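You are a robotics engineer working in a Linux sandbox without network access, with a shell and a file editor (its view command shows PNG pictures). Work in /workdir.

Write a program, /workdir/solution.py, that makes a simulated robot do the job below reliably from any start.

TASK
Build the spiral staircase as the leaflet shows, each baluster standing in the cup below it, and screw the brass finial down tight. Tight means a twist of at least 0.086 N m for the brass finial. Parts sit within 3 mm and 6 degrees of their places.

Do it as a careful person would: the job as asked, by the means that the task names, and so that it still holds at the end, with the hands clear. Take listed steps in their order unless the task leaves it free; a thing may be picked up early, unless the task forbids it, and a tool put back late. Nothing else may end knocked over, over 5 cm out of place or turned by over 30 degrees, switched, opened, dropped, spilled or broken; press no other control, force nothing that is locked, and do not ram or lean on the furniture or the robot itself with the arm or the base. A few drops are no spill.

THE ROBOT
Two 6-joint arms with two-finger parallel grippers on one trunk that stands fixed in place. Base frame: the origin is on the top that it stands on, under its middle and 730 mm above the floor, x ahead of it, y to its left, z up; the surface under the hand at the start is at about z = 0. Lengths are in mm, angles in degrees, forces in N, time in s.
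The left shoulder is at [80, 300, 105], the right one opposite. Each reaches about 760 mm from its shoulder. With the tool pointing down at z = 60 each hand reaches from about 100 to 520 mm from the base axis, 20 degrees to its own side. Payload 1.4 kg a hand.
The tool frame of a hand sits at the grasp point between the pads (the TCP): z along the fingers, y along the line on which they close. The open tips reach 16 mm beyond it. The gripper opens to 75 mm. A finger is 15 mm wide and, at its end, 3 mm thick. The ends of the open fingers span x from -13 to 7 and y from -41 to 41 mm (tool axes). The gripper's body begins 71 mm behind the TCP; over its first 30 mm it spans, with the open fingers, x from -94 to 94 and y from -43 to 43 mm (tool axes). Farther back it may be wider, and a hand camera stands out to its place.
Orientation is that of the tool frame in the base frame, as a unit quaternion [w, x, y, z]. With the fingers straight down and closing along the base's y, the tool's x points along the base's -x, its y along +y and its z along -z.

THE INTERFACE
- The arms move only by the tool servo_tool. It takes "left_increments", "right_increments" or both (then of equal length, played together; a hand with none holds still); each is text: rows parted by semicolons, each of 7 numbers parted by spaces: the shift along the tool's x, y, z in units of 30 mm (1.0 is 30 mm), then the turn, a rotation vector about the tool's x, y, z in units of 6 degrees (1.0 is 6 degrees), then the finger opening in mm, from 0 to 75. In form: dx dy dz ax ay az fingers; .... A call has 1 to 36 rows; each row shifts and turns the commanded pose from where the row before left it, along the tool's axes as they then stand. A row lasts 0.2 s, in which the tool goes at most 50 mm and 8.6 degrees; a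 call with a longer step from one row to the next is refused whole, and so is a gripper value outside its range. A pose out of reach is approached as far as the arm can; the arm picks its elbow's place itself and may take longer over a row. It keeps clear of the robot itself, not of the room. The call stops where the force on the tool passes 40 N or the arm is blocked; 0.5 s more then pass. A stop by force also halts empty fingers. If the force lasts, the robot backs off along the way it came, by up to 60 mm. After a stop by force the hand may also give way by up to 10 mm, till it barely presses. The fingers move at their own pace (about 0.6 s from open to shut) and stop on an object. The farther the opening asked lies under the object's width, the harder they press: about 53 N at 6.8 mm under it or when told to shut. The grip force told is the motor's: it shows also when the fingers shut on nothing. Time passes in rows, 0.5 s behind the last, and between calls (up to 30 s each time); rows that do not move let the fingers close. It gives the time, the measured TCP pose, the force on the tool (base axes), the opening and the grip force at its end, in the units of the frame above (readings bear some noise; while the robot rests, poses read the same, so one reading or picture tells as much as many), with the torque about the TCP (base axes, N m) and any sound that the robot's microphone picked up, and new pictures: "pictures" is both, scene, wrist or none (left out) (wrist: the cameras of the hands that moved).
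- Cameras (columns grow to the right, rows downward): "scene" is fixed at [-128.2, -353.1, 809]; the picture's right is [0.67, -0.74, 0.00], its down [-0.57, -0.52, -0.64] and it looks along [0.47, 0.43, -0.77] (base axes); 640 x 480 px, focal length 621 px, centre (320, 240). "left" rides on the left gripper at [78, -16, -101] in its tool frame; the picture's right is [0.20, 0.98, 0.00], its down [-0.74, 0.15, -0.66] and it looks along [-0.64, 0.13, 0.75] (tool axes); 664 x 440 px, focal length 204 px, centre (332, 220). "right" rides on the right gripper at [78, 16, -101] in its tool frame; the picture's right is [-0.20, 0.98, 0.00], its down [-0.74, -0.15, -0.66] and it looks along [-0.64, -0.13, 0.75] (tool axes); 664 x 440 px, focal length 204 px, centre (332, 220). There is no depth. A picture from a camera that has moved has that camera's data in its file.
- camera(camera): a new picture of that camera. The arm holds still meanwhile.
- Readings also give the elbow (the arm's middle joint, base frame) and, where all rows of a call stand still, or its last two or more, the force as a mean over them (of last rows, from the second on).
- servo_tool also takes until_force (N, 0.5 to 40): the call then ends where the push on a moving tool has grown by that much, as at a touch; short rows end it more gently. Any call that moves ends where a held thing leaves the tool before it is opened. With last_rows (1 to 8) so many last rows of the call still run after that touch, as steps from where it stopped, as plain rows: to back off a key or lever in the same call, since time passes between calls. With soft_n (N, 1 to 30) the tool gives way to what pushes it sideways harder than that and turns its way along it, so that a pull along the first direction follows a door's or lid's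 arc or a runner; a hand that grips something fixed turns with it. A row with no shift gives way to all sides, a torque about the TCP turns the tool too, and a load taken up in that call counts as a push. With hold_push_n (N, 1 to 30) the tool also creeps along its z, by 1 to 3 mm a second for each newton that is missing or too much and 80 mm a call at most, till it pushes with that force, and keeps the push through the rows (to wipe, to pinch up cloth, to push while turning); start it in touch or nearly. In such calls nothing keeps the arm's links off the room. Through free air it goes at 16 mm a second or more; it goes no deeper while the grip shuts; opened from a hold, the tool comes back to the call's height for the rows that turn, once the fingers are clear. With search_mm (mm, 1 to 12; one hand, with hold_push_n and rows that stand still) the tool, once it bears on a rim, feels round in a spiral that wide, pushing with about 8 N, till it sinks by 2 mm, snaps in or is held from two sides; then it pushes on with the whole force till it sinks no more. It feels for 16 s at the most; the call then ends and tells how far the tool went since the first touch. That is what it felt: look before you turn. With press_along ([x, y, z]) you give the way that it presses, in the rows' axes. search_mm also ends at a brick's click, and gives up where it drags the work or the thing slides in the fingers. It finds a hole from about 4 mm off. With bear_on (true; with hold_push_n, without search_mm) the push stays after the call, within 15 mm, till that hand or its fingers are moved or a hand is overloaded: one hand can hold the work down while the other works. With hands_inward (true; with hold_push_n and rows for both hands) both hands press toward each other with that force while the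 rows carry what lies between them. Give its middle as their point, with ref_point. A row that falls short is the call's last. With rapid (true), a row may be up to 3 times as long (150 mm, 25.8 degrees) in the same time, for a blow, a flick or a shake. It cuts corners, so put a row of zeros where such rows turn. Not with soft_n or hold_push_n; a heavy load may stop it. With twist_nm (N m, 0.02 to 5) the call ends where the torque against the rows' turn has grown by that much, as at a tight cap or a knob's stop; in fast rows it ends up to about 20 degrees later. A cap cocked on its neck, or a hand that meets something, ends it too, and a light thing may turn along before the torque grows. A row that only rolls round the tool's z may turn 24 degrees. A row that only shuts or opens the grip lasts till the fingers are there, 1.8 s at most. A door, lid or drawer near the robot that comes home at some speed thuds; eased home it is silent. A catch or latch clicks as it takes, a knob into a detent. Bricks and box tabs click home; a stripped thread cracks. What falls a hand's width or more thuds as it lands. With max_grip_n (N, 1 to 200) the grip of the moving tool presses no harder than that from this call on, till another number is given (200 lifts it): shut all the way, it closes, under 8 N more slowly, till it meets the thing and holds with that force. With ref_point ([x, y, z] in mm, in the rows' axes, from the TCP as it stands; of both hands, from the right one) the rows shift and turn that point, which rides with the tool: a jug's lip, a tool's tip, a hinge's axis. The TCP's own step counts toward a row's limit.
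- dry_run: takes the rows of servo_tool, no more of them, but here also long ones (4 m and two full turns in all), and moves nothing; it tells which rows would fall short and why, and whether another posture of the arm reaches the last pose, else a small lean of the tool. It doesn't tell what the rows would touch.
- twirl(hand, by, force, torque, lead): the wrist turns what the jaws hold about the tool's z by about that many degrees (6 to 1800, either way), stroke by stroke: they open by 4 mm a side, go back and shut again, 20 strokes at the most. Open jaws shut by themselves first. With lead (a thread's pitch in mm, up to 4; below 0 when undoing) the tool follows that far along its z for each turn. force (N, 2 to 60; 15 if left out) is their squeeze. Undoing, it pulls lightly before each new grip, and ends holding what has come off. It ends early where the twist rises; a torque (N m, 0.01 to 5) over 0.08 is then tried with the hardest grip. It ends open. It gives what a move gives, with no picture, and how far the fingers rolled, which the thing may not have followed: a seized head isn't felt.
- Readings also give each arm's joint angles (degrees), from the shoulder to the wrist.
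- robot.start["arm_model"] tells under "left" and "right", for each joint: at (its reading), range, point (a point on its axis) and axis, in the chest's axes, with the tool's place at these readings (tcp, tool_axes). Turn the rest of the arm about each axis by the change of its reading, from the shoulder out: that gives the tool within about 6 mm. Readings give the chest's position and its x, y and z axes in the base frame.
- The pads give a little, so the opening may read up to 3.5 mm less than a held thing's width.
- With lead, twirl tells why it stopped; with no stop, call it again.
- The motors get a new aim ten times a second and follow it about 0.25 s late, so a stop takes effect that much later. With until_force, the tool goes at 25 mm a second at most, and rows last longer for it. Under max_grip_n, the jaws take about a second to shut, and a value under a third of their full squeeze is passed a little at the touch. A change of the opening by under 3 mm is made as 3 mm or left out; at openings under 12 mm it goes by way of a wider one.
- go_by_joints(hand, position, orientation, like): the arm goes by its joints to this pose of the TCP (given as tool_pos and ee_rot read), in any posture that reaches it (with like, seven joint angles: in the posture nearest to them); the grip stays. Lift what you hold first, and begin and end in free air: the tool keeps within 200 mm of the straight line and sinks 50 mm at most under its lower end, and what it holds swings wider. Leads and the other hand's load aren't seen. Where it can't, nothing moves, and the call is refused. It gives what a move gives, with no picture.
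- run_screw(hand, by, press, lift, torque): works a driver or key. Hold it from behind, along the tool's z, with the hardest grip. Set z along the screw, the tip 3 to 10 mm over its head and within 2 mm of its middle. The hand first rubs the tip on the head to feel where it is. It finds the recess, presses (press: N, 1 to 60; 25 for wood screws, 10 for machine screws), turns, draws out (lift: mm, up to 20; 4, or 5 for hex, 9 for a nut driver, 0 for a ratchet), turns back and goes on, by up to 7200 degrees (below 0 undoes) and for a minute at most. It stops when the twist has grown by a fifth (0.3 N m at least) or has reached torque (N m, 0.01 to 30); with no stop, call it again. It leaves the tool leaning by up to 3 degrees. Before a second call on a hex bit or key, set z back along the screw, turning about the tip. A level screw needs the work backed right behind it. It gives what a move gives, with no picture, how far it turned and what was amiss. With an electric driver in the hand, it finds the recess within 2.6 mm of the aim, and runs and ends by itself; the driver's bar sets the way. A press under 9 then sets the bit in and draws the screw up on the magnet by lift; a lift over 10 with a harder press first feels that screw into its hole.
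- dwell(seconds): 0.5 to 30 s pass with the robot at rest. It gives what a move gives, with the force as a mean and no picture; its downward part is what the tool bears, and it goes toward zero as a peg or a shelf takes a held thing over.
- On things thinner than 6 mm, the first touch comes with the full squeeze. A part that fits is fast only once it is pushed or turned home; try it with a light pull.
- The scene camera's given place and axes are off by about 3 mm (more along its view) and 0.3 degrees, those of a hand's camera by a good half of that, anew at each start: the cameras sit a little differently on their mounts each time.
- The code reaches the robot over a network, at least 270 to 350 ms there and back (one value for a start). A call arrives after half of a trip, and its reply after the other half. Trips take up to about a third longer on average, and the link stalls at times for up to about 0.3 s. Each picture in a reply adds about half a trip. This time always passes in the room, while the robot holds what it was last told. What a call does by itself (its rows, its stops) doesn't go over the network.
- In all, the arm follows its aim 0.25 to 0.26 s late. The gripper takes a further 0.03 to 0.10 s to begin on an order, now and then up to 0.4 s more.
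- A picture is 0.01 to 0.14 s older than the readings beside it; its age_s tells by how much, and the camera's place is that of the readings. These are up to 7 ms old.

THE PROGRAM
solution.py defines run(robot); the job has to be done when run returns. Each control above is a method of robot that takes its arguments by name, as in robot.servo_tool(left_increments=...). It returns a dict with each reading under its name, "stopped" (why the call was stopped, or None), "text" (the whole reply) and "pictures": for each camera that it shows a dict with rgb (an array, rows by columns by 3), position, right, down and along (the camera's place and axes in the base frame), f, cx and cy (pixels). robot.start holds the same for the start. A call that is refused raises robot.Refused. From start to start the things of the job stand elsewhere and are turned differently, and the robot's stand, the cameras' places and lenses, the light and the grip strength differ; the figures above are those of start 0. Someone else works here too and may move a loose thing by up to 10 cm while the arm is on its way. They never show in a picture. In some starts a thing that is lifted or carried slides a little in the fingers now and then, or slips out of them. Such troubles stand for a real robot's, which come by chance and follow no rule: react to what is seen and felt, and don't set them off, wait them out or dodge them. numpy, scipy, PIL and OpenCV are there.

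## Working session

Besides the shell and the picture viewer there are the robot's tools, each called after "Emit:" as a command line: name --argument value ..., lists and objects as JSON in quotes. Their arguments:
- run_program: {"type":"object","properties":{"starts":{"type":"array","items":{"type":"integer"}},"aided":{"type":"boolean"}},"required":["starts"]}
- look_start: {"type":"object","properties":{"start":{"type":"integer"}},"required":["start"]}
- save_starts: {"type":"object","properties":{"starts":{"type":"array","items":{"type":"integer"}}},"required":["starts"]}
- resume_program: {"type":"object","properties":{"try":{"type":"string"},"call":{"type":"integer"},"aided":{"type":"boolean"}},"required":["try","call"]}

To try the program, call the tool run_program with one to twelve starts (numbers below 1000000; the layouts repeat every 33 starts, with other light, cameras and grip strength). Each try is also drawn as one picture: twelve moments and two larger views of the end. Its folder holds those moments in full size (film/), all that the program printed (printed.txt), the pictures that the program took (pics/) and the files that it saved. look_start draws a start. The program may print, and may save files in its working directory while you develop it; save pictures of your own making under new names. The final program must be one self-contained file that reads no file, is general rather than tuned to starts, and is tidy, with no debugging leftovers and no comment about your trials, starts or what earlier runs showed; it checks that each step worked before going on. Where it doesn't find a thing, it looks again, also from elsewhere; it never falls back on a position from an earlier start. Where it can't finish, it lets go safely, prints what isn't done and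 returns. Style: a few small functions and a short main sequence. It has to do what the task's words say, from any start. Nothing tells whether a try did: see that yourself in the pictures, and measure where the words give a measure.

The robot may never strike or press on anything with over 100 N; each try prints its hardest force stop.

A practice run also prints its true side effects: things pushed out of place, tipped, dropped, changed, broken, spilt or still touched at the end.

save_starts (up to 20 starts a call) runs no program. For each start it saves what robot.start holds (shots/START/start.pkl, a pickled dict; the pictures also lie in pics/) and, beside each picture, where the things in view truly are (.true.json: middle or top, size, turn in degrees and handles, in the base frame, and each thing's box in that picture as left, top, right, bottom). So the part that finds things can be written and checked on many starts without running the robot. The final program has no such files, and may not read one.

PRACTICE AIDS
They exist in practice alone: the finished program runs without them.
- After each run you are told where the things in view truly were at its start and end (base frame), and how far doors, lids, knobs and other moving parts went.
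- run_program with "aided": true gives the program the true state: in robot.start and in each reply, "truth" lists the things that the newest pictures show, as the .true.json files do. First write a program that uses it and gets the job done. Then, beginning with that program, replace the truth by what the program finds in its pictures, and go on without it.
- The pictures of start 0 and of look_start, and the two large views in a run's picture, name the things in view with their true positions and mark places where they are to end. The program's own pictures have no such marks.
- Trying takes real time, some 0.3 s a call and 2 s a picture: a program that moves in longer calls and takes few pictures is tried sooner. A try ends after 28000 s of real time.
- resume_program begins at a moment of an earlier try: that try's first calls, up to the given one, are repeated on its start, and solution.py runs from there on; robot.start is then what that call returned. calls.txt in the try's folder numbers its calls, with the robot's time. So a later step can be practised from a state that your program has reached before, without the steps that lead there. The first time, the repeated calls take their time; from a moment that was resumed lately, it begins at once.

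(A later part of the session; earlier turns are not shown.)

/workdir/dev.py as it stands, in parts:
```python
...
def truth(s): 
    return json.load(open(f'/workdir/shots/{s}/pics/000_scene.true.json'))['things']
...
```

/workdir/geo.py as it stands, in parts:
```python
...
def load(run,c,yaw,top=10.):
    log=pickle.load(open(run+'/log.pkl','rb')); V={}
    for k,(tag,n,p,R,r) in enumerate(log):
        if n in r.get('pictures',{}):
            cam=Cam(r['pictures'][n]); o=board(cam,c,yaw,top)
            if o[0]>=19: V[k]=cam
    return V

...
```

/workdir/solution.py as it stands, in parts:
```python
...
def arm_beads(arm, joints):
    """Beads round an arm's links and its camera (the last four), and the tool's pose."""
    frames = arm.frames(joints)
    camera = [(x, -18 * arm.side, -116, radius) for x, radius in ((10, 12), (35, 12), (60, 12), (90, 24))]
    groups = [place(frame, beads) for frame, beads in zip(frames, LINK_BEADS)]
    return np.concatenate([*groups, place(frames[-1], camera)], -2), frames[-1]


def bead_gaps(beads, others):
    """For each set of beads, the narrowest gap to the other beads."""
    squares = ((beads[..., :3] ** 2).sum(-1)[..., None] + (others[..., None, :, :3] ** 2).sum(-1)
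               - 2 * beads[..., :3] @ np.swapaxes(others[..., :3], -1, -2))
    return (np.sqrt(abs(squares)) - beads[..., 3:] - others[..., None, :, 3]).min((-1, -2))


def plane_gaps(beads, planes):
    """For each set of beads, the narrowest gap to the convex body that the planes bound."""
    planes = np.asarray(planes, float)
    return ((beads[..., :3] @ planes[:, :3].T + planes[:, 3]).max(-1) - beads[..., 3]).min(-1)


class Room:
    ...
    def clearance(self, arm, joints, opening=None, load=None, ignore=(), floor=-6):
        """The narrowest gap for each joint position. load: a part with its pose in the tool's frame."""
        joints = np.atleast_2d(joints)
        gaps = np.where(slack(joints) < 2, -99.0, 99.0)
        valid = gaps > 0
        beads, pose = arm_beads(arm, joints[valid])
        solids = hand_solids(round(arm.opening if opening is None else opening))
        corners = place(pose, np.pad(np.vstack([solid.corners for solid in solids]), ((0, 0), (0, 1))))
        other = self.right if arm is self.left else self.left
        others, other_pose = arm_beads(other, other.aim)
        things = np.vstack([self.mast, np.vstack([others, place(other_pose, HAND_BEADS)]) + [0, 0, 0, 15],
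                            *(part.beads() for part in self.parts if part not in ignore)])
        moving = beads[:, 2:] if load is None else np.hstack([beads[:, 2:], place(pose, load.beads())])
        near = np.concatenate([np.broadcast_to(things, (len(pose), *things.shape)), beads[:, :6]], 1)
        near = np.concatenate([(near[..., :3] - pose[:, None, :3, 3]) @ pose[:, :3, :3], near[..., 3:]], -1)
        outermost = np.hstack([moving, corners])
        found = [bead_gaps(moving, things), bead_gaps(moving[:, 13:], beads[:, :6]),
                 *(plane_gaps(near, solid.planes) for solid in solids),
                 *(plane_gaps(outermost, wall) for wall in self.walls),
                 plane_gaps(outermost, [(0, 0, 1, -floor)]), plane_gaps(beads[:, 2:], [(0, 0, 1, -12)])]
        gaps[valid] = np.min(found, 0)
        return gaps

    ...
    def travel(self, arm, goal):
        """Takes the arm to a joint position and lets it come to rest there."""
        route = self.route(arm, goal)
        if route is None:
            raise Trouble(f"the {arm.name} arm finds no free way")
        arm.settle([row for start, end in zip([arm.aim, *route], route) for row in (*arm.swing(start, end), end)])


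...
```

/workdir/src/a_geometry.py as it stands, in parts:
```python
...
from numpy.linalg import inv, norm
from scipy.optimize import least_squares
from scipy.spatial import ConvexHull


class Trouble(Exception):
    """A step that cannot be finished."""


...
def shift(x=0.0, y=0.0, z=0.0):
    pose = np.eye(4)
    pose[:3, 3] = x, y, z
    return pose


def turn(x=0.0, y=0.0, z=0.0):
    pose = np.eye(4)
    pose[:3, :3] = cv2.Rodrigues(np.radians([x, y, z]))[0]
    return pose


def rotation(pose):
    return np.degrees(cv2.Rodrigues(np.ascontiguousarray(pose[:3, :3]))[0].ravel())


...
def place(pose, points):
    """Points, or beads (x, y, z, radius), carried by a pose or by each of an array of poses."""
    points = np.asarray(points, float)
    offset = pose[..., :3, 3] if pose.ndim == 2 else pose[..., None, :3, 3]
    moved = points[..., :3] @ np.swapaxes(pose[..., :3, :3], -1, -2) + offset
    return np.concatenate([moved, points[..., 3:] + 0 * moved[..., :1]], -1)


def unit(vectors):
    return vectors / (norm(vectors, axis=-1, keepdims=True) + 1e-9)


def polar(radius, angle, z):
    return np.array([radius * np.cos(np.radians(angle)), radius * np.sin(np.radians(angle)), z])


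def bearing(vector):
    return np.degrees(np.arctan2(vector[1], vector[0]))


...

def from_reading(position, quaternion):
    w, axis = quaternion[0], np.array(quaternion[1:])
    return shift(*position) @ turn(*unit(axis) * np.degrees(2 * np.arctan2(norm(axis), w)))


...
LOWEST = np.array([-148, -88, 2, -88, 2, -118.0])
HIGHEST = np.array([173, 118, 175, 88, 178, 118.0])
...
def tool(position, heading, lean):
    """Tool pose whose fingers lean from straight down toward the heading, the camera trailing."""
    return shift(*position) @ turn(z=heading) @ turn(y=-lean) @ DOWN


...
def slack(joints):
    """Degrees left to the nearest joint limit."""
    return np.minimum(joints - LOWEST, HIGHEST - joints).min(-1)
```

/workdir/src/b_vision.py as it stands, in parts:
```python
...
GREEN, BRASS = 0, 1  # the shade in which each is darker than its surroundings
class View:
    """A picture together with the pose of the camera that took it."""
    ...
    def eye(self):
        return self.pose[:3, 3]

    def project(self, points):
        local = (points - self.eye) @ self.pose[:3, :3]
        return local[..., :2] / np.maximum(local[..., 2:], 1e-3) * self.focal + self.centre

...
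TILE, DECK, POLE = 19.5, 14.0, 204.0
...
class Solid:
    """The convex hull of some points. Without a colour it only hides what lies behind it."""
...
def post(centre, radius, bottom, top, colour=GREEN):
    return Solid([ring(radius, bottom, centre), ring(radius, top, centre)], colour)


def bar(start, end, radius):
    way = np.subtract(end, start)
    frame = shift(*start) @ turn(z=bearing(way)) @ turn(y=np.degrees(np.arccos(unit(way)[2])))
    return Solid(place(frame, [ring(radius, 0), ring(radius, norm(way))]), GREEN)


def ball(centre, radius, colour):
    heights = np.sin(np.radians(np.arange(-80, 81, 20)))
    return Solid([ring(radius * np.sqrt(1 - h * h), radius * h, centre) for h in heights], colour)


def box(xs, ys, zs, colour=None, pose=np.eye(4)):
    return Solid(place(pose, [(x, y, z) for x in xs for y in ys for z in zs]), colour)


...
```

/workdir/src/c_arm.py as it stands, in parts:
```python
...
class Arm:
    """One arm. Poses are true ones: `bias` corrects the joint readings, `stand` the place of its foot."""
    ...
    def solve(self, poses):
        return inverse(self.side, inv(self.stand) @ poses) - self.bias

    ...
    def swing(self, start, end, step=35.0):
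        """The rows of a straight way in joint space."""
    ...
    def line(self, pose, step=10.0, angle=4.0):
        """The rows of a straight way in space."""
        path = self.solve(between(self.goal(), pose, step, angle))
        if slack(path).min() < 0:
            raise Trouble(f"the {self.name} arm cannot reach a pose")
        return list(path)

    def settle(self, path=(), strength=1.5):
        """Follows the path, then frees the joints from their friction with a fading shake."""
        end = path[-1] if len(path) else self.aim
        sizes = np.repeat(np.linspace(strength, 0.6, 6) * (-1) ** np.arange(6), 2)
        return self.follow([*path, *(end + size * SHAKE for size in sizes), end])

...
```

```bash
cd /workdir && cat exp7.py | cut -c1-260; cat runs/013_start0/printed.txt | cut -c1-200 | tail -30
```

```text
def test(robot):
    L,R,base=setup(robot)
    part=shift(355.6,-2.7,5)@turn(z=-90)
    G=tool(polar(REACH,-3.5,62),78,40)   # tool in the tread frame
    L.opening=30
    L.follow(L.swing(L.solve(tool([250,40,240],-30,35)))); L.settle(L.swing(L.solve(shift(z=70)@part@G)))
    for h,reach in ((30,18),(0,6)):
        v=L.look(); part,sh=fit_part(v,TREAD,part,[4,4,4,.5,.5,2],reach); keep('pick',v,T=part); print('part',part[:3,3],rotation(part),sh)
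        L.settle(L.line(shift(z=h)@part@G))
    held=inv(L.pose())@part
    print('err',(L.pose()-L.goal())[:3,3],'width',L.grip(0,40))
    L.tremble(L.line(shift(z=25)@L.goal(),2.5)); L.follow(L.line(shift(z=70)@L.goal()))
    v=L.look(); T,sh=fit_part(v,TREAD,L.pose()@held,[3,3,3,.5,.5,1],6); keep('held',v,T=T); held=inv(L.pose())@T
    print('in hand',(G@held)[:3,3],rotation(G@held),sh,L.width())
    top=lambda h,a=-106: shift(*base[:2,3],DECK+POLE+h)@turn(z=a)
    L.follow(L.swing(L.solve(shift(-50,-30,15)@top(10)@inv(held)))); L.settle(L.line(top(12)@inv(held)))
    R.settle(R.swing(R.solve(tool([345,-110,235],15,45))))
    both=lambda tag:fuse([gap(a.look(),TREAD,L.pose()@held,base,tag+a.name[0],[(hand_solids(3),L.pose())] if a is R else []) for a in (L,R)])
    for h in (5,4,4,4):
        d,tilt=both('top'); print('d',d,'tilt',tilt,'lag',(L.pose()-L.goal())[:3,3])
        if norm(d[:2])<.7 and d[2]<6: break
        L.settle([L.solve(shift(*([0,0,h]-d))@about((L.pose()@held)[:3,3],turn(*-tilt))@L.pose())])
    L.tremble(L.line(shift(z=-d[2]-9)@L.goal(),1.)); lag=(L.pose()-L.goal())[:3,3]; print('lag',lag,L.reply['left_contact_force'])
    print(both('on'))
    if lag[2]>4: return
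    R.follow(R.swing(R.solve(tool([310,-140,220],25,35))))
    def state(tag):
        print(tag,'lag',(L.pose()-L.goal())[:3,3],L.reply['left_contact_force'],L.width(),[(t['centre'],t['yaw'],t['tilt']) for t in things(robot.truth,'base')])
        for a in (R,L):
            v=a.look(); B,n=track_base(v,base); T,sh=fit_part(v,TREAD,L.pose()@held,[3,3,3,1,1,1],8,[(hand_solids(3),L.pose())]); keep(tag+a.name[0],v,T=T,B=B)
            print('  ',a.name,n,'base',(inv(base)@B)[:3,3],rotation(inv(base)@B),'tread',(inv(B)@T)[:3,3],rotation(inv(B)@T),round(sh,2))
        return inv(B)@T
    for i in range(3):
        L.tremble(L.line(shift(z=-50)@L.goal(),4.)); rel=state('down')
    axis=(L.goal()@held)[:3,3]; g=L.goal(); a=-75-bearing(rel[:3,0]); dz=rel[2,3]-8
    L.tremble(list(L.solve([shift(z=-dz*t)@about(axis,turn(z=a*t))@g for t in np.linspace(0,1,25)[1:]]))); rel=state('turned')
    L.settle([L.solve(about(axis,turn(z=-75-bearing(rel[:3,0])))@shift(z=6-rel[2,3])@L.goal())]); rel=state('aimed')
    L.tremble(L.line(shift(z=-rel[2,3]-2)@L.goal(),1.)); rel=state('seated')
    L.grip(20); L.follow(L.line(L.goal()@shift(z=-50))); v=L.look(); B,n=track_base(v,base); T,sh=fit_part(v,TREAD,B@turn(z=-75),[2,2,2,1,1,2],4); keep('free',v,T=T)
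    print('free',n,(inv(B)@T)[:3,3],rotation(inv(B)@T),sh)
   topl n 0 share 0.77 0.51 0.96 d [8.19 1.01 3.77] lat -0.12 tilt 0.88 pole [-5.51 -0.24 -1.34]
   topr n 7 share 0.68 0.81 0.79 d [ 2.24  2.33 -5.5 ] lat 0.73 tilt 0.65 pole [ 1.56 -1.52  1.01]
d [ 0.98  0.22 -5.5 ] tilt [0.86 0.25 0.  ] lag [ 1.45 -0.19 -5.63]
   topl n 0 share 0.75 0.47 0.95 d [11.7   1.53  9.52] lat -0.34 tilt -0.05 pole [-9.66 -1.04 -0.74]
   topr n 10 share 0.75 0.75 0.77 d [1.07 1.89 5.98] lat -0.05 tilt 0.56 pole [ 2.12 -0.64 -3.98]
d [0.16 0.36 5.98] tilt [-0.13  0.72  0.  ] lag [ 0.82 -0.27 -3.11]
lag [ 0.66  0.05 -2.43] [0.4, 0.3, -0.6]
   onl n 0 share 0.64 0.58 0.97 d [ 4.73  1.03 -7.49] lat -0.56 tilt -0.02 pole [-2.85 -0.18  2.02]
   onr n 7 share 0.69 0.81 0.79 d [  2.33   3.87 -12.51] lat 0.03 tilt 0.48 pole [ 0.72 -2.6   0.  ]
(array([  0.39,   0.6 , -12.51]), array([-0.08,  0.6 ,  0.  ]))
down lag [-0.3  -0.16 -7.2 ] [-0.7, -0.4, -2.3] 2.7 [([373.0, 125.0, 109.0], -83.0, 0)]
   right 22 base [ 1.82 -4.13  2.01] [ 0.83  0.2  -1.48] tread [ -0.45  19.81 140.79] [  0.35   0.32 -24.15] 0.83
   left 12 base [0.53 2.41 2.72] [ 0.44 -0.4   0.3 ] tread [  0.16   0.68 141.3 ] [ -0.82   0.39 -24.76] 0.8
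down lag [-0.55 -1.08 -3.95] [1.9, -1.9, 0.3] 2.7 [([373.0, 125.0, 109.0], -83.0, 0)]
   right 21 base [ 1.3  -3.63  2.52] [ 0.89  0.27 -1.55] tread [ 0.07 19.75 93.47] [ -0.69   0.58 -24.59] 0.73
   left 19 base [1.21 2.   3.36] [ 0.34 -0.28  0.28] tread [-0.24  0.17 93.79] [ -0.66   0.35 -24.32] 0.79
down lag [-1.21 -0.71 -1.88] [1.3, -0.3, 0.0] 2.7 [([373.0, 125.0, 109.0], -83.0, 0)]
   right 21 base [ 0.71 -3.14  2.69] [ 0.98  0.26 -1.4 ] tread [ 2.04 17.92 46.85] [ -1.15  -0.35 -24.64] 0.71
   left 20 base [1.14 1.21 3.54] [ 0.33 -0.36  0.24] tread [-0.01  0.61 45.28] [ -0.53   0.03 -24.27] 0.9
turned lag [-4.44 -2.38 -1.41] [-0.2, -1.2, -0.1] 2.7 [([373.0, 125.0, 109.0], -83.0, 0)]
   right 13 base [ 0.49 -2.72  3.44] [ 0.94  0.36 -1.42] tread [ 9.37 -1.41 -0.8 ] [ -2.66  -3.33 -73.77] 0.23
   left 15 base [ 1.05 -4.02  2.78] [ 0.19 -0.25  0.12] tread [0.53 0.03 8.02] [ -0.03  -2.15 -73.16] 0.96
aimed lag [-5.46 -2.81 -2.72] [-0.6, -0.6, -0.8] 2.7 [([373.0, 125.0, 109.0], -83.0, 0)]
   right 16 base [-0.22 -2.24  3.15] [ 0.98  0.35 -1.42] tread [ 1.49  3.83 10.09] [ -1.18  -1.39 -73.04] 0.2
   left 11 base [ 1.91 -5.03  2.71] [ 0.21 -0.28  0.03] tread [ 0.16 -0.31  4.77] [ -1.26  -2.37 -76.31] 0.88
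seated lag [-5.31 -1.74 -1.  ] [-1.9, -1.1, 0.1] 2.7 [([373.0, 125.0, 109.0], -83.0, 0)]
   right 12 base [-0.44 -1.92  3.32] [ 1.16  0.51 -1.35] tread [10.64 -5.89 -6.65] [ -3.75  -3.06 -77.07] 0.25
   left 13 base [ 1.1  -4.56  2.34] [ 0.25 -0.27  0.15] tread [0.72 0.12 0.05] [  0.15  -2.41 -76.33] 0.91
free 23 [ 0.23  0.34 -0.26] [ -0.75   1.32 -75.21] 0.8470588235294118
real s 142
```

```bash
cd /workdir && cat > tmp/cams.py <<'E'
exec(open('dev.py').read())
for s in range(33):
    S=pickle.load(open(f'shots/{s}/start.pkl','rb')); T=truth(s); b=[t for t in T if 'base' in t['name']][0]; sl=[t for t in T if 'sleeve' in t['name']]
    v=View(S['pictures']['scene']); tip=np.array([*b['centre'][:2],218.])
    print(s,v.eye.round(),b['centre'][:2],b['yaw'],sl[0]['centre'][:2] if sl else None,v.project(tip).round(),round(norm(tip-v.eye)),sum(t['name'].startswith('stair') for t in T))
E
python3 tmp/cams.py
```

```text
0 [-128. -353.  809.] [373.0, 125.0] -83.0 [242.0, 120.0] [309. 134.] 911 8
1 [ -68.  126. 1099.] [376.0, 416.0] 90.0 [242.0, 420.0] [210. 176.] 1028 8
2 [-315. -701.  953.] [359.0, 420.0] -83.0 [242.0, 420.0] [274. 160.] 1500 8
3 [-172.  510. 1498.] [386.0, 533.0] -70.0 [242.0, 520.0] [200. 175.] 1396 8
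4 [-164.  317. 1308.] [354.0, 216.0] -97.0 [242.0, 220.0] [270. 213.] 1211 8
5 [-167.   44. 1454.] [400.0, 507.0] -88.0 [242.0, 520.0] [206. 190.] 1437 8
6 [  -29. -1042.   532.] [366.0, 136.0] -89.0 None [314. 183.] 1282 8
7 [-268. -506.  643.] [396.0, 115.0] -91.0 [242.0, 120.0] [324. 163.] 1004 8
8 [ -446. -1592.  1282.] [390.0, 130.0] -77.0 [242.0, 120.0] [320. 212.] 2190 8
9 [-100.  118. 1348.] [376.0, 112.0] -98.0 [242.0, 120.0] [294. 201.] 1227 8
10 [ -47. -331.  871.] [413.0, 134.0] -88.0 [242.0, 120.0] [376. 152.] 924 8
11 [  86. -190. 1002.] [398.0, 123.0] -69.0 [242.0, 120.0] [303. 185.] 900 8
12 [ -55. -420.  863.] [407.0, 122.0] -175.0 [242.0, 120.0] [337. 120.] 961 8
13 [ -600. -1075.  1041.] [379.0, 104.0] -93.0 [242.0, 120.0] [316. 205.] 1739 8
14 [  23. -176. 1058.] [389.0, 121.0] -90.0 [242.0, 120.0] [307. 138.] 963 8
15 [-143. -561.  739.] [412.0, 124.0] -93.0 [242.0, 120.0] [377. 165.] 1024 8
16 [ -82. -398.  826.] [393.0, 116.0] -82.0 [242.0, 120.0] [395. 146.] 928 8
17 [-33. 292. 988.] [366.0, 165.0] -89.0 [242.0, 170.0] [297. 192.] 876 7
18 [-225. -515.  664.] [402.0, 122.0] -3.0 [242.0, 120.0] [362. 165.] 999 8
19 [ 19.  30. 985.] [408.0, 125.0] -81.0 [242.0, 120.0] [238. 140.] 865 8
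20 [ -71. -146.  992.] [389.0, 128.0] -93.0 [242.0, 120.0] [293. 168.] 941 8
21 [-112.  224. 1315.] [393.0, 122.0] -103.0 [242.0, 120.0] [294. 210.] 1212 8
22 [-96.  27. 980.] [360.0, 107.0] -84.0 [242.0, 120.0] [247. 153.] 892 8
23 [ 90. 324. 964.] [405.0, 135.0] 173.0 [242.0, 120.0] [282. 182.] 831 8
24 [ 31. -63. 975.] [354.0, 100.0] -89.0 [242.0, 120.0] [271. 158.] 839 8
25 [ -55.   25. 1412.] [357.0, 325.0] 180.0 None [242. 199.] 1299 8
26 [-326. -655.  478.] [304.0, 113.0] -167.0 [192.0, 120.0] [323. 181.] 1026 9
27 [ -62. -165. 1367.] [360.0, 329.0] -83.0 [242.0, 320.0] [330. 193.] 1320 8
28 [ -80. -603.  690.] [418.0, 139.0] 86.0 [242.0, 120.0] [390. 162.] 1011 8
29 [-252. -512.  719.] [376.0, 129.0] -89.0 [242.0, 120.0] [356. 166.] 1027 8
30 [ -37.  193. 1383.] [348.0, 243.0] -87.0 [242.0, 220.0] [247. 201.] 1228 8
31 [-303. -597.  517.] [392.0, 116.0] -101.0 [242.0, 120.0] [357. 171.] 1040 8
32 [ -78. -525. 1223.] [398.0, 315.0] -94.0 [242.0, 320.0] [349. 173.] 1394 8
```

```bash
cd /workdir && cp -r src src_ctx4 && python3 - <<'E'
import re
p='src/a_geometry.py'; s=open(p).read()
s=s.replace('from scipy.optimize import least_squares\n','from scipy.optimize import least_squares\nfrom scipy.sparse.csgraph import dijkstra\n')
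s=s.replace('''class Trouble(Exception):
    """A step that cannot be finished."""
''','''class Trouble(Exception):
    """A step that did not work."""
''')
open(p,'w').write(s)
E
cat > src/b_zparts.py <<'E'
# ---------------------------------------------------------------- the parts (origin: bottom of the bore) and the hand

REACH, RISE, PITCH = 61.0, 17.0, 30.0  # from the pole to a baluster; height and angle from one tread to the next
KNOB, RAIL_END = (REACH, 0, 70.6), (55.8, -24.7, 57.1)
LANDING_POSTS = (0, 26.8, 53.6, 80.6)
FIRST_CUP, SOCKET = -75.0, -108.0  # bearings on the base


def plate(last):
    angles = np.linspace(-4, last, 6)
    return Solid([(polar(68, a, z), polar(2, a, z)) for a in angles for z in (13, RISE)])


def baluster(angle, bottom):
    foot = polar(REACH, angle, 0)
    return [post(foot, 1.73, bottom, 72), ball(foot + [0, 0, 73.4], 2.4, GREEN)]


def string(start, end, radius, spacing=7):
    """Beads (x, y, z, radius) along a line."""
    count = round(norm(np.subtract(end, start)) / spacing) + 1
    return np.c_[np.linspace(start, end, count), np.full(count, radius)]


def plate_beads(last):
    return [(*polar(r, a, 15), 6) for r in (30, 47, 62) for a in np.linspace(8, last - 5, round(r * last / 700))]


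class Grip:
    """A way to hold a part: the tool's pose in the part's frame, and the width between the fingers."""

    def __init__(self, pose, width, on_pole_only=False):
        self.pose, self.width, self.on_pole_only = pose, width, on_pole_only
        self.opening = round(width + 16)


def grips(point, headings, leans, width, back=0, on_pole_only=False):
    return [Grip(tool(point, heading, lean) @ shift(z=-back), width, on_pole_only) for heading in headings for lean in leans]


class Kind:
    """A sort of part: solids for fitting its outline, beads for finding it and for keeping clear of it."""

    def __init__(self, name, height, solids, beads, more_beads=(), ups=((-1, 0, 0),), grips=()):
        self.name, self.height, self.solids, self.colour, self.grips = name, height, solids, solids[0].colour, grips
        self.skeleton, self.beads = np.vstack(beads), np.vstack([*beads, *more_beads])
        self.corners = np.vstack([solid.corners for solid in solids])
        self.round = not self.beads[:, :2].any()
        self.rests = [self.resting(np.array(up, float)) for up in [(0, 0, 1), *ups]]

    def resting(self, up):
        """The pose in which it lies on the table with a direction up and its first bead over the origin."""
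        pose = turn(*unit(np.cross(up, (0, 0, 1))) * np.degrees(np.arccos(unit(up)[2])))
        return shift(*-place(pose, self.beads[0])[:2], -place(pose, self.corners)[:, 2].min()) @ pose


STEP = [post((0, 0, 0), 8.85, 0, RISE), box((8, 54.9), (-1.5, 1.5), (1.3, 13), GREEN),
        bar(KNOB, RAIL_END, 1.46), *baluster(0, 1.5)]
STEP_BEADS = [(0, 0, 8.5, 10.5), string((18, 0, 6), (48, 0, 6), 5, 10),
              string((REACH, 0, 24), (REACH, 0, 73), 2.5), string(KNOB, RAIL_END, 2)[1:]]
STEP_GRIPS = [*grips((REACH, 0, 32), range(-160, -84, 15), [50], 3.5, 10, True),
              *grips((0, 0, 11), range(-30, 61, 15), [50, 60], 17.7, 9, True)]
RAILS = [(polar(REACH, a, 70.2), polar(REACH, b, 70.2)) for a, b in zip(LANDING_POSTS, LANDING_POSTS[1:])]
LEANS, AROUND = (40, 50, 60, 35, 20, 5, -10), range(0, 360, 20)

TREAD = Kind("tread", RISE, [*STEP, plate(34.5), post(polar(REACH, PITCH, 0), 4.55, RISE, 20.3)],
             STEP_BEADS, plate_beads(34.5), [(-6, -30, 95), (40, -75, -52), (-12, 92, 38), (59, 38, -71)],
             [*grips(polar(REACH, -3.5, 62), (78, -102), LEANS, 3.5), *STEP_GRIPS])
LANDING = Kind("landing", RISE, [*STEP, plate(86), *(bar(*ends, 1.46) for ends in RAILS),
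                                 *(solid for angle in LANDING_POSTS[1:] for solid in baluster(angle, RISE))],
               [*STEP_BEADS, *(string(*ends, 2)[1:-1] for ends in RAILS),
                *(string(polar(REACH, a, 24), polar(REACH, a, 73), 2.5) for a in LANDING_POSTS[1:])],
               plate_beads(86), [(-5, -19, 98), (59, 46, -67), (98, -20, -7), (-12, 92, 38), (-84, -53, -8)],
               [*grips(polar(REACH, 77, 62), (157, -23), LEANS, 3.5),
                *(grip for a in LANDING_POSTS[:3] for grip in grips(polar(59.5, a, 62), (a + 90, a - 90), LEANS, 6)),
                *STEP_GRIPS])
SLEEVE = Kind("sleeve", 56, [post((0, 0, 0), 6.5, 0, 56)], [string((0, 0, 6), (0, 0, 51), 7)],
              grips=grips((0, 0, 42), AROUND, (40, 50, 20), 13))
NEWEL = Kind("newel post", 68, [post((0, 0, 0), 3.7, 0, 62), post((0, 0, 0), 4.5, 62, 68, BRASS)],
             [string((0, 0, 16), (0, 0, 58), 4.5)], [(0, 0, 4, 4.5), (0, 0, 65, 5)],
             grips=grips((0, 0, 44), AROUND, (30, 40, 20), 7.4))
FINIAL = Kind("finial", 34, [post((0, 0, 0), 8.3, 0, 17, BRASS), ball((0, 0, 26.6), 7.4, BRASS)],
              [string((0, 0, 5), (0, 0, 27), 9)], ups=[(-1, 0, 0), (-1, 0, 0.35), (-1, 0, -0.35)],
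              grips=[*grips((0, 0, 10), [0], (75, 65, 90, 105), 16.6, 7), *grips((0, 0, 10), [180], (-90, -75, -105), 16.6, 7)])
BASE = Kind("base", 0, [post(polar(REACH, SOCKET, 0), 6, 0, 10), post(polar(REACH, FIRST_CUP, 0), 4.4, 0, 3.5)],
            [string((0, 0, 0), (0, 0, POLE - 3), 4),
             *(string((x, -66, -12), (x, 66, -12), 15, 22) for x in range(-66, 67, 22))])


class Part:
    def __init__(self, kind, pose):
        self.kind, self.pose = kind, pose

    def beads(self):
        return place(self.pose, self.kind.beads)

    def middle(self):
        return place(self.pose, self.kind.skeleton[:, :3]).mean(0)


@lru_cache(maxsize=None)
def hand_solids(opening):
    """The fingers and the gripper's body, in the tool's frame."""
    sections = [(16, -6, 0, 3), (-12, -24, 0, 8), (-45, -50, 3, 22), (-71, -72, 3, 25)]
    fingers = [Solid([(x, side * (opening / 2 + y), z) for z, back, inner, outer in sections
                      for x in (back, 7) for y in (inner, outer)]) for side in (1, -1)]
    half = max(45, opening / 2 + 26)
    body = Solid([(x, y, z) for x, front in ((-96, -58), (9, -69)) for y in (-half, half) for z in (front, -97)])
    return [*fingers, body, post((-44, 0, 0), 32, -135, -95, None)]


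E
cat > src/d_room.py <<'E'
# ---------------------------------------------------------------- keeping clear of things

LINK_BEADS = [[(-20, 0, -75, 48), (0, 0, 0, 52)],
              [(0, 0, -205, 42), (0, 0, -150, 36), (0, 0, -100, 36), (0, 0, -55, 48), (0, 0, 0, 58)],
              [(-205, 0, -15, 50), (-155, 0, 0, 36), (-105, 0, 0, 36), (-55, 0, 0, 42), (0, 0, 0, 60)],
              [(-44, 0, -125, 42), (-44, 0, -170, 42), (-105, 0, -168, 48)]]
HAND_BEADS = [(-44, 0, -85, 66), (-22, 0, -45, 60), (0, 0, 0, 44)]


def arm_beads(arm, joints):
    """Beads round an arm's links and its camera (the last four), and the tool's pose."""
    frames = arm.frames(joints)
    camera = [(x, -18 * arm.side, -116, radius) for x, radius in ((10, 12), (35, 12), (60, 12), (90, 24))]
    groups = [place(frame, beads) for frame, beads in zip(frames, LINK_BEADS)]
    return np.concatenate([*groups, place(frames[-1], camera)], -2), frames[-1]


def bead_gaps(beads, others):
    """For each set of beads, the narrowest gap to the other beads."""
    squares = ((beads[..., :3] ** 2).sum(-1)[..., None] + (others[..., None, :, :3] ** 2).sum(-1)
               - 2 * beads[..., :3] @ np.swapaxes(others[..., :3], -1, -2))
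    return (np.sqrt(abs(squares)) - beads[..., 3:] - others[..., None, :, 3]).min((-1, -2))


def plane_gaps(beads, planes):
    """For each set of beads, the narrowest gap to the convex body that the planes bound."""
    planes = np.asarray(planes, float)
    return ((beads[..., :3] @ planes[:, :3].T + planes[:, 3]).max(-1) - beads[..., 3]).min(-1)


def hand_gaps(beads, poses, opening):
    """For each tool pose and its set of beads, the narrowest gap between them and the hand."""
    local = np.concatenate([(beads[..., :3] - poses[:, None, :3, 3]) @ poses[:, :3, :3], beads[..., 3:]], -1)
    rows, columns = np.nonzero(norm(local[..., :3] - [-40, 0, -60], axis=-1) - local[..., 3] < 135)
    gaps = np.full(len(poses), 40.0)
    for solid in hand_solids(opening):
        np.minimum.at(gaps, rows, plane_gaps(local[rows, columns, None], solid.planes))
    return gaps


def trail(before, end):
    """The chain of nodes that a shortest-path search found to the end."""
    return [end] if before[end] < 0 else [*trail(before, before[end]), end]


class Room:
    """The arms, and everything that they have to keep clear of."""

    def __init__(self, robot):
        self.robot, self.dice = robot, np.random.default_rng(0)
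        self.left, self.right = self.arms = Arm(robot, "left"), Arm(robot, "right")
        self.loose, self.built, self.walls = [], [], []
        camera = robot.start["pictures"]["scene"]["position"]
        self.mast = np.vstack([string((0, 0, 15), (0, 0, 60), 50, 45), string((0, 0, 100), (0, 0, 420), 36, 40),
                               string((0, 0, 60), camera, 30, 40)[:20]])

    @property
    def base(self):
        return self.built[0].pose

    @property
    def parts(self):
        return self.built + self.loose

    def move_base(self, pose):
        motion = pose @ inv(self.base)
        for part in self.built:
            part.pose = motion @ part.pose

    def clearance(self, arm, joints, opening=None, load=None, parts=None, floor=-8):
        """The narrowest gap for each joint position. load: a part with its pose in the tool's frame."""
        joints, opening = np.atleast_2d(joints), round(arm.opening if opening is None else opening)
        gaps = np.where(slack(joints) < 2, -99.0, 99.0)
        beads, poses = arm_beads(arm, joints[gaps > 0])
        other = self.right if arm is self.left else self.left
        others, other_pose = arm_beads(other, other.aim)
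        others = np.vstack([others, place(other_pose, HAND_BEADS), *([place(other_pose, other.load.beads())] if other.load else [])])
        things = np.vstack([self.mast, others + [0, 0, 0, 15], *(part.beads() for part in (self.parts if parts is None else parts))])
        moving = beads[:, 2:] if load is None else np.hstack([beads[:, 2:], place(poses, load.beads())])
        corners = np.vstack([solid.corners for solid in hand_solids(opening)])
        outermost = np.hstack([moving, place(poses, np.pad(corners, ((0, 0), (0, 1))))])
        near = np.concatenate([np.broadcast_to(things, (len(poses), *things.shape)), beads[:, :6]], 1)
        gaps[gaps > 0] = np.min([bead_gaps(moving, things), bead_gaps(moving[:, 13:], beads[:, :6]),
                                 hand_gaps(near, poses, opening), *(plane_gaps(outermost, wall) for wall in self.walls),
                                 plane_gaps(outermost, [(0, 0, 1, -floor)]), plane_gaps(beads[:, 2:], [(0, 0, 1, -12)])], 0)
        return gaps

    def comfort(self, arm, poses, **options):
        """For any array of tool poses, the lesser of the gap to other things and the play left in the joints."""
        joints = arm.solve(poses).reshape(-1, 6)
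        return np.minimum(self.clearance(arm, joints, **options), 2 * slack(joints) - 4).reshape(np.shape(poses)[:-2])

    def route(self, arm, goal, floor):
        """Joint positions by which straight moves lead to the goal clear of everything."""
        @lru_cache(maxsize=None)
        def free(i, j):
            way = np.linspace(stops[i], stops[j], int(abs(stops[i] - stops[j]).max() / 2.5) + 2)
            gaps = self.clearance(arm, way, load=arm.load, floor=floor)
            share = np.linspace(0, 1, len(way))
            return (gaps >= np.minimum(14, np.minimum(gaps[0] - 1 + 8 * share, gaps[-1] - 1 + 8 * share[::-1]))).all()

        stops = arm.solve([tool(arm.root + polar(radius, azimuth, z), azimuth, lean) for azimuth in range(-100, 101, 20)
                           for radius in (170, 250, 340, 430) for z, lean in ((160, 10), (240, 30), (320, 45), (270, 70))])
        stops = np.array([arm.aim, *stops[self.clearance(arm, stops, load=arm.load, floor=floor) > 15], goal])
        lengths = norm(stops[:, None] - stops, axis=2) + 10
        for _ in range(600):
            way = trail(dijkstra(lengths, indices=0, return_predecessors=True)[1], len(stops) - 1)
            blocked = [leg for leg in zip(way, way[1:]) if not free(*leg)]
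            if not blocked:
                break
            lengths[tuple(np.transpose(blocked))] = 0
        if blocked or way[0] != 0:
            raise Trouble(f"the {arm.name} arm finds no free way")
        return stops[way]

    def travel(self, arm, goal, floor=20):
        """Takes the arm to a joint position and lets it come to rest there."""
        route = self.route(arm, goal, floor)
        arm.settle([row for start, end in zip(route, route[1:]) for row in (*arm.swing(start, end), end)])

    def park(self, arm):
        """Folds an arm out of the other's way."""
        places = arm.solve([tool(arm.root + polar(180, arm.side * azimuth, 250), arm.side * azimuth, 35) for azimuth in (20, 0, -20)])
        goal = places[np.argmax(self.clearance(arm, places, load=arm.load) > 20)]
        if abs(goal - arm.aim).max() > 1:
            self.travel(arm, goal)


E
cat > src/g_plan.py <<'E'
# ---------------------------------------------------------------- choosing grips and ways

LEAST, HOVER, LOW = 3.0, 12.0, 7.0  # narrowest gap; height over an entry; height over a seat while turning


def backed(poses, distance):
    """Tool poses drawn back and up."""
    poses = np.array(poses)
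    poses[..., :3, 3] += distance * unit([0, 0, 1] - poses[..., :3, 2])
    return poses


def next_seat(room, kind):
    """Where the next part belongs, and how far above that it meets the socket or the pole."""
    below = room.built[-1]
    if kind is NEWEL:
        return room.base @ shift(*polar(REACH, SOCKET, 0)), 10.0
    seat = room.base @ turn(z=FIRST_CUP) if below.kind is NEWEL else below.pose @ shift(z=below.kind.height) @ turn(z=PITCH)
    return seat, POLE - (inv(room.base) @ seat)[2, 3]


def access(room, arm, part, choices, others, lift=45.0):
    """How comfortably the open hand gets to a part and lifts it, for each of some grips."""
    found = np.zeros(len(choices))
    for opening in {grip.opening for grip in choices}:
        same = np.array([grip.opening == opening for grip in choices])
        poses = part.pose @ np.array([grip.pose for grip in choices])[same]
        coming = room.comfort(arm, [backed(poses, d) for d in (0, 12, 25, 50)], opening=opening, parts=[*others, part])
        going = room.comfort(arm, [shift(z=h) @ poses for h in (lift / 2, lift)], opening=opening - 16, parts=others)
        found[same] = np.vstack([coming, going]).min(0)
    return found


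def way_down(room, kind, grip, others, turned=None):
    """The (height, turn) steps that bring a held part as near to its seat as the grip allows, and their cost.

    The way begins over the entry or, for a part that is on the pole already, at the turn that it has."""
    seat, entry = next_seat(room, kind)
    heights = [LOW] if turned is not None else np.linspace(LOW, entry + HOVER, int(entry / 12) + 2)
    steps = np.stack(np.meshgrid(heights, np.arange(-180.0, 201, 5), indexing="ij"), -1)
    if not kind.round:  # low down, the rail has to stay ahead of the baluster before it
        steps = steps[(steps[..., 1] > 0) | (steps[..., 0] > 62) | (steps == [LOW, 0]).all(-1)]
    steps = steps.reshape(-1, 2)
    poses = np.array([seat @ shift(z=height) @ turn(z=angle) for height, angle in steps])
    ease = room.comfort(room.left, poses @ grip.pose, opening=grip.width, parts=others)
    steps, ease = steps[ease > LEAST], ease[ease > LEAST]
    starts = np.flatnonzero(steps[:, 0] == heights[-1] if turned is None else abs(steps[:, 1] - turned) <= 2.5)
    if not len(starts):
        return None, np.inf
    apart = abs(steps[:, None] - steps) / [12, 5]
    strain = 1 + (np.maximum(16 - ease, 0) / 4) ** 2
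    lengths = (apart < 1.4).all(2) * norm(apart, axis=2) * (strain + 3 * np.isin(np.arange(len(steps)), starts)[:, None] * strain[:, None])
    lengths, before, _ = dijkstra(lengths, indices=starts, return_predecessors=True, min_only=True)
    left_over = 0 if kind.round else np.where(steps[:, 1] == 5, np.inf, 30 * (steps[:, 1] > 0) + steps[:, 1] / 3)
    costs = np.where(steps[:, 0] == LOW, lengths / 10 + strain + left_over, np.inf)
    for end in sorted(np.flatnonzero(costs < np.inf), key=costs.__getitem__):
        if access(room, room.left, Part(kind, seat @ turn(z=steps[end, 1])), [grip], others, LOW)[0] > LEAST:
            return steps[trail(before, end)], costs[end]
    return None, np.inf


def without(parts, part):
    return [other for other in parts if other is not part]


def best_pick(room, parts, costs):
    """The part and grip with which the left hand can best take the next step, or None. costs: of each grip's way down."""
    options = [(costs(grip) + (max(8 - ease, 0) ** 2 / 2), part, grip) for part in parts
               for choices in [[grip for grip in part.kind.grips if not grip.on_pole_only]]
               for grip, ease in zip(choices, access(room, room.left, part, choices, without(room.parts, part))) if ease > LEAST]
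    cost, part, grip = min(options, key=lambda option: option[0], default=(np.inf, None, None))
    return (part, grip) if cost < np.inf else None


def best_restaging(room, arm, part, useful):
    """A grip and a resting pose by which an arm can put a part where the left hand gets one of the useful grips."""
    kind, others = part.kind, without(room.parts, part)
    choices = [grip for grip in kind.grips if not grip.on_pole_only]
    taking = access(room, arm, part, choices, others)
    choices, taking = [grip for grip, ease in zip(choices, taking) if ease > LEAST], taking[taking > LEAST]
    best = LEAST, None, None
    for spot in free_spots(room, others) if choices else ():
        for yaw in range(0, 360, 20):
            rest = kind.rests[1]
            staged = Part(kind, shift(*spot) @ turn(z=yaw) @ shift(*-place(rest, kind.skeleton[:, :3]).mean(0) * [1, 1, 0]) @ rest)
            ease = np.minimum(taking, access(room, arm, staged, choices, others))
            if ease.max() > best[0]:
                score = min(ease.max(), access(room, room.left, staged, useful, others).max())
                best = max(best, (score, choices[ease.argmax()], staged.pose), key=lambda option: option[0])
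        if best[0] > min(6.5, taking.max() - 0.1):
            break
    return best[1:]


def free_spots(room, others):
    """Places on the table just in front of the robot, the roomiest first."""
    spots = np.array([(x, y, 0) for x in (150, 180) for y in range(-100, 621, 30)], float)
    beads = np.c_[spots + [0, 0, 40], np.full(len(spots), 60)][:, None]
    gaps = np.min([bead_gaps(beads, np.vstack([room.mast, *(part.beads() for part in others)])),
                   *(plane_gaps(beads, wall) for wall in room.walls), norm(spots - room.left.root, axis=1) - 170], 0)
    return spots[np.argsort(-gaps)[:(gaps > 0).sum()]]


E
cat > tmp/plan.py <<'E'
exec(open('dev.py').read())
CEN={'stair tread':(TREAD,(29.5,6.4,36.5)),'stair landing':(LANDING,(29.5,21,36.5)),'pole sleeve':(SLEEVE,(0,0,28)),'newel post':(NEWEL,(0,0,34)),'brass finial':(FINIAL,(0,0,17))}
def alltruth(s):
    T={}
    for f in glob.glob(f'shots/{s}/pics/*.true.json'):
        for t in json.load(open(f))['things']: T[t['name'],tuple(t['centre'])]=t
    return list(T.values())
def true_room(s):
    class R: start=pickle.load(open(f'shots/{s}/start.pkl','rb'))
    room=Room(R); T=alltruth(s); b=[t for t in T if t['name']=='tiled stair base'][0]
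    room.built=[Part(BASE,shift(*b['centre'][:2],DECK)@turn(z=b['yaw']))]
    sl=[t for t in T if 'sleeve' in t['name'] or 'newel' in t['name']]
    x0,y0=(sl[0]['centre'][0],sl[0]['centre'][1]+50*('newel' in sl[0]['name'])) if sl else (242,{6:120,25:320}[s])
    for t in T:
        if t['name'] in CEN:
            k,c=CEN[t['name']]
            if k.round: P=turn(z=t['yaw'] if k is not FINIAL else (s*97)%360)@turn(y=t['tilt'])
            else:
                r=rotation(k.rests[1]); P=turn(*unit(r)*t['tilt']); P=turn(z=t['yaw']-bearing(P[:3,0]))@P
            room.loose.append(Part(k,shift(*t['centre'])@P@shift(*-np.array(c))))
    room.walls=[[(0,-1,0,y0+345)],[(-1,0,.2,x0+283),(0,-1,0,y0-140),(0,0,1,-275)],[(0,1,0,-(y0-335)),(0,0,1,-150),(-1,0,0,170)],[(-1,0,0,x0+283),(0,1,0,-(y0-330))]]
    for a in room.arms: a.aim=a.solve(tool(a.root+polar(180,20*a.side*(a.side<0),250),20*a.side*(a.side<0),35))
    return room
def gname(g): return '%d/%d/w%d'%(bearing(-g.pose[:3,0]) if abs(g.pose[2,2])>.99 else bearing(g.pose[:3,1])-90,np.degrees(np.arctan2(-g.pose[2,0],-g.pose[2,2])),g.width)
if __name__=='__main__' and len(sys.argv)>1:
  for s in map(int,sys.argv[1:]):
    room=true_room(s); t0=time.time(); out=[]
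    for kind in (NEWEL,*[TREAD]*7,LANDING,SLEEVE,FINIAL):
        parts=[p for p in room.loose if p.kind is kind]; note=''; seat,entry=next_seat(room,kind)
        ways=lru_cache(None)(lambda g:way_down(room,kind,g,room.parts))
        pick=best_pick(room,parts,lambda g:ways(g)[1]) if parts else 0
        if pick is None:
            useful=[g for g in kind.grips if not g.on_pole_only and ways(g)[1]<np.inf]
            for arm,part in [(a,p) for a in room.arms for p in parts]:
                g,pose=best_restaging(room,arm,part,useful) if useful else (None,None)
                if g: note='S'+arm.name[0]; part.pose=pose; pick=best_pick(room,[part],lambda g:ways(g)[1]); break
        if pick:
            part,g=pick; room.loose.remove(part); way,c=ways(g); d=way[-1,1]; note+=' %s d%d c%d'%(gname(g),0 if kind.round else d,c)
            while d and not kind.round:
                P=Part(kind,seat@turn(z=d)); ease=access(room,room.left,P,kind.grips,room.parts,LOW)
                o=[(way_down(room,kind,g,room.parts,d),g) for g,e in zip(kind.grips,ease) if e>LEAST]; (way,c),g=min(o,key=lambda o:o[0][1])
                if way is None or way[-1,1]>=d: note+=' STUCK'; break
                d=way[-1,1]; note+=' >%s d%d'%(gname(g),d)
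        elif pick is None: note+=' FAIL %s'%[p.middle()[:2].round() for p in parts]; room.loose.remove(parts[0])
        else: note+=' -'
        room.built.append(Part(kind,seat)); out.append(kind.name[:2]+note)
    print(s,round(time.time()-t0),'|'.join(out),flush=True)
E
python3 tmp/plan.py 0 3
```

```text
0 7 ne -260/40/w7 d0 c1|tr 78/40/w3 d0 c5|tr 78/59/w3 d0 c4|tr 78/40/w3 d0 c4|tr 78/59/w3 d0 c4|tr -102/40/w3 d50 c49 >-85/50/w3 d30 STUCK|tr FAIL [array([115., -54.]), array([ 627., -119.])]|tr FAIL [array([ 627., -119.])]|la 90/40/w6 d130 c75 >-203/40/w3 d60 >-90/35/w6 d0|sl FAIL [array([242., 120.])]|fi FAIL [array([239., 227.])]
3 7 ne -220/40/w7 d0 c1|tr -102/40/w3 d0 c5|tr 78/59/w3 d0 c5|tr 78/50/w3 d0 c4|trSl 78/40/w3 d0 c4|trSl 78/40/w3 d0 c4|tr FAIL [array([267., 236.]), array([477., 376.])]|tr FAIL [array([477., 376.])]|la -63/35/w6 d0 c2|sl FAIL [array([242., 520.])]|fi 0/75/w16 d0 c10
```

```bash
cd /workdir && cat > tmp/why.py <<'E'
import sys; _a=sys.argv; sys.argv=_a[:1]; exec(open('tmp/plan.py').read()); sys.argv=_a
import inspect
_s=open('src/d_room.py').read(); _s=_s[_s.index('    def clearance'):_s.index('    def comfort')]
import textwrap; _s=textwrap.dedent(_s).replace('def clearance','def terms').replace('gaps[gaps > 0] = np.min(','return np.array(').replace('])], 0)','])])')
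exec(_s)
def why(room,arm,pose,**k):
    q=arm.solve(pose)
    if slack(q)<2: return 'J%s'%(np.argmin(np.minimum(q-LOWEST,HIGHEST-q))+1 if q[0]<900 else 'x')
    t=terms(room,arm,q,**k)[:,0]; n=['b','self','h',*['W%d'%i for i in range(len(room.walls))],'floor','low']; i=t.argmin()
    return '%s%d'%(n[i],t[i]) if t[i]<2*slack(q)-4 else 'j%d'%(2*slack(q)-4)
def stack(room,n):
    for kind in (NEWEL,*[TREAD]*7,LANDING,SLEEVE,FINIAL)[:n]: room.built.append(Part(kind,next_seat(room,kind)[0]))
E
cat > tmp/t1.py <<'E'
exec(open('tmp/why.py').read())
room=true_room(0); L=room.left; sl=[p for p in room.loose if p.kind is SLEEVE][0]; fi=[p for p in room.loose if p.kind is FINIAL][0]; room.loose=[]; stack(room,5)
seat,entry=next_seat(room,TREAD); print(bearing(seat[:3,0]),bearing(seat[:3,3]-L.root))
for g in TREAD.grips:
    if g.on_pole_only or '/40/' in gname(g):
        print(gname(g).ljust(12),' ; '.join(' '.join([why(room,L,seat@shift(z=LOW)@turn(z=d)@g.pose,opening=g.width),*(why(room,L,backed(seat@turn(z=d)@g.pose,b),opening=g.opening,parts=[*room.parts,Part(TREAD,seat@turn(z=d))]) for b in (0,25,50))]) for d in (0,20,40,70)))
room.built=room.built[:1]; stack(room,9); seat,entry=next_seat(room,SLEEVE)
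for g in SLEEVE.grips[:2]:
  for h in (entry+HOVER,LOW,0):
    print([why(room,L,seat@shift(z=h)@turn(z=d)@g.pose,opening=g.width) for d in range(-180,180,20)])
  print([why(room,L,seat@turn(z=d)@g.pose,opening=g.opening,parts=room.parts+[Part(SLEEVE,seat)]) for d in range(-180,180,20)])
print(access(room,L,sl,SLEEVE.grips,room.parts).round())
print([why(room,L,fi.pose@g.pose,opening=g.opening) for g in FINIAL.grips])
E
python3 tmp/t1.py
```

```text
-38.000000000000014 -29.209792721506293
78/40/w3     h11 h6 j5 J4 ; J4 J4 J4 Jx ; Jx Jx Jx Jx ; Jx Jx Jx Jx
-102/40/w3   Jx Jx Jx Jx ; J4 J4 J4 Jx ; j8 h6 J4 J4 ; h15 h6 h6 h17
-160/50/w3   Jx Jx Jx Jx ; Jx Jx Jx Jx ; Jx Jx Jx Jx ; J4 J4 Jx Jx
-145/50/w3   Jx Jx Jx Jx ; Jx Jx Jx Jx ; Jx Jx Jx Jx ; J4 J4 J4 J4
-130/50/w3   Jx Jx Jx Jx ; Jx Jx Jx Jx ; Jx J4 Jx Jx ; j14 h2 j2 J4
-115/50/w3   Jx Jx Jx Jx ; Jx Jx Jx Jx ; J4 J4 J4 J4 ; h23 h0 h7 h10
-100/50/w3   Jx Jx Jx Jx ; J4 J4 J4 Jx ; h13 h2 h7 J4 ; h13 h2 h7 h10
-85/50/w3    J4 J4 J4 Jx ; h11 h5 j3 J4 ; h11 h5 h7 h10 ; h11 h5 h7 h10
-29/50/w17   h-10 h-10 h6 h14 ; h-10 h-10 h6 h14 ; h-10 h-10 h6 h14 ; h-10 h-10 h6 h14
-29/59/w17   h4 h4 h6 h15 ; h4 h4 h6 h15 ; h4 h4 h6 h15 ; h4 h4 h6 h15
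-15/50/w17   h-10 h-10 h6 h14 ; h-10 h-10 h6 h14 ; h-10 h-10 h6 h14 ; h-10 h-10 h6 h14
-15/59/w17   h4 h5 h6 h15 ; h4 h5 h6 h15 ; h4 h5 h6 h15 ; h4 h3 h6 h15
0/50/w17     h-10 h-10 h6 h14 ; h-10 h-10 h6 h14 ; h-10 h-10 h6 h14 ; h-10 h-10 h6 h14
0/59/w17     h4 h5 h6 h15 ; h4 h5 h6 h15 ; h4 h4 h6 h15 ; h4 h-1 h6 h15
15/50/w17    h-10 h-10 h6 h14 ; h-10 h-10 h6 h14 ; h-10 h-10 h6 h14 ; h-10 h-10 h6 j1
15/59/w17    h4 h5 h6 h15 ; h4 h5 h6 h15 ; h4 h3 h6 h15 ; h1 h-6 h3 J4
30/50/w17    h-10 h-10 h6 h14 ; h-10 h-10 h6 h14 ; h-10 h-10 h6 h14 ; J4 J4 J4 J4
30/59/w17    h4 h4 h6 h15 ; h4 h3 h6 h15 ; h4 h-1 h6 h15 ; J4 J4 J4 J4
45/50/w17    h-10 h-10 h6 h14 ; h-10 h-10 h6 h14 ; h-10 h-10 h6 j1 ; J4 J4 J4 J4
45/59/w17    h4 h1 h6 h15 ; h4 h1 h6 h15 ; h1 h-6 h3 J4 ; J4 J4 J4 J4
59/50/w17    h-10 h-10 h6 h14 ; h-10 h-10 h6 h14 ; J4 J4 J4 J4 ; J4 J4 J4 Jx
59/59/w17    h4 h-1 h6 h15 ; h2 h-3 h3 j6 ; J4 J4 J4 J4 ; J4 J4 Jx Jx
['J4', 'j3', 'h25', 'h25', 'h25', 'h25', 'J4', 'J4', 'Jx', 'Jx', 'Jx', 'Jx', 'Jx', 'Jx', 'Jx', 'Jx', 'Jx', 'Jx']
['h2', 'h2', 'h2', 'h2', 'h2', 'h2', 'h2', 'J4', 'J4', 'J4', 'Jx', 'Jx', 'Jx', 'Jx', 'Jx', 'Jx', 'J4', 'J4']
['h2', 'h2', 'h2', 'h2', 'h2', 'h2', 'h2', 'h2', 'J4', 'J4', 'Jx', 'Jx', 'Jx', 'Jx', 'Jx', 'Jx', 'J4', 'J4']
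['h7', 'h7', 'h7', 'h7', 'h7', 'h7', 'h7', 'j3', 'J4', 'J4', 'Jx', 'Jx', 'Jx', 'Jx', 'Jx', 'Jx', 'J4', 'J4']
['J4', 'j24', 'h32', 'h32', 'h32', 'h32', 'j19', 'J4', 'Jx', 'Jx', 'Jx', 'Jx', 'Jx', 'Jx', 'Jx', 'Jx', 'Jx', 'Jx']
['h2', 'h2', 'h2', 'h2', 'h2', 'h2', 'h2', 'j1', 'J4', 'Jx', 'Jx', 'Jx', 'Jx', 'Jx', 'Jx', 'Jx', 'Jx', 'J4']
['h2', 'h2', 'h2', 'h2', 'h2', 'h2', 'h2', 'h2', 'J4', 'Jx', 'Jx', 'Jx', 'Jx', 'Jx', 'Jx', 'Jx', 'J4', 'J4']
['h7', 'h7', 'h7', 'h7', 'h7', 'h7', 'h7', 'j4', 'J4', 'Jx', 'Jx', 'Jx', 'Jx', 'Jx', 'Jx', 'Jx', 'J4', 'J4']
[   7.    7.    7.    7.    7.    7.    1.   -8.    7.    6.  -30.    7.    7.   -2.    7.    7.    7.    7.    7.    7.    7.  -99.  -99.    7.  -99.  -99.  -99.  -99.  -99.
  -99.  -99. -105.  -99. -122. -123. -119. -111. -115. -103.  -99.  -99.  -99.  -99.  -99.  -99.  -99.  -99.  -12.   -3.  -99.    7.    7.    7.    7.]
['b-16', 'J4', 'b-23', 'b-8', 'J6', 'J6', 'J6']
```

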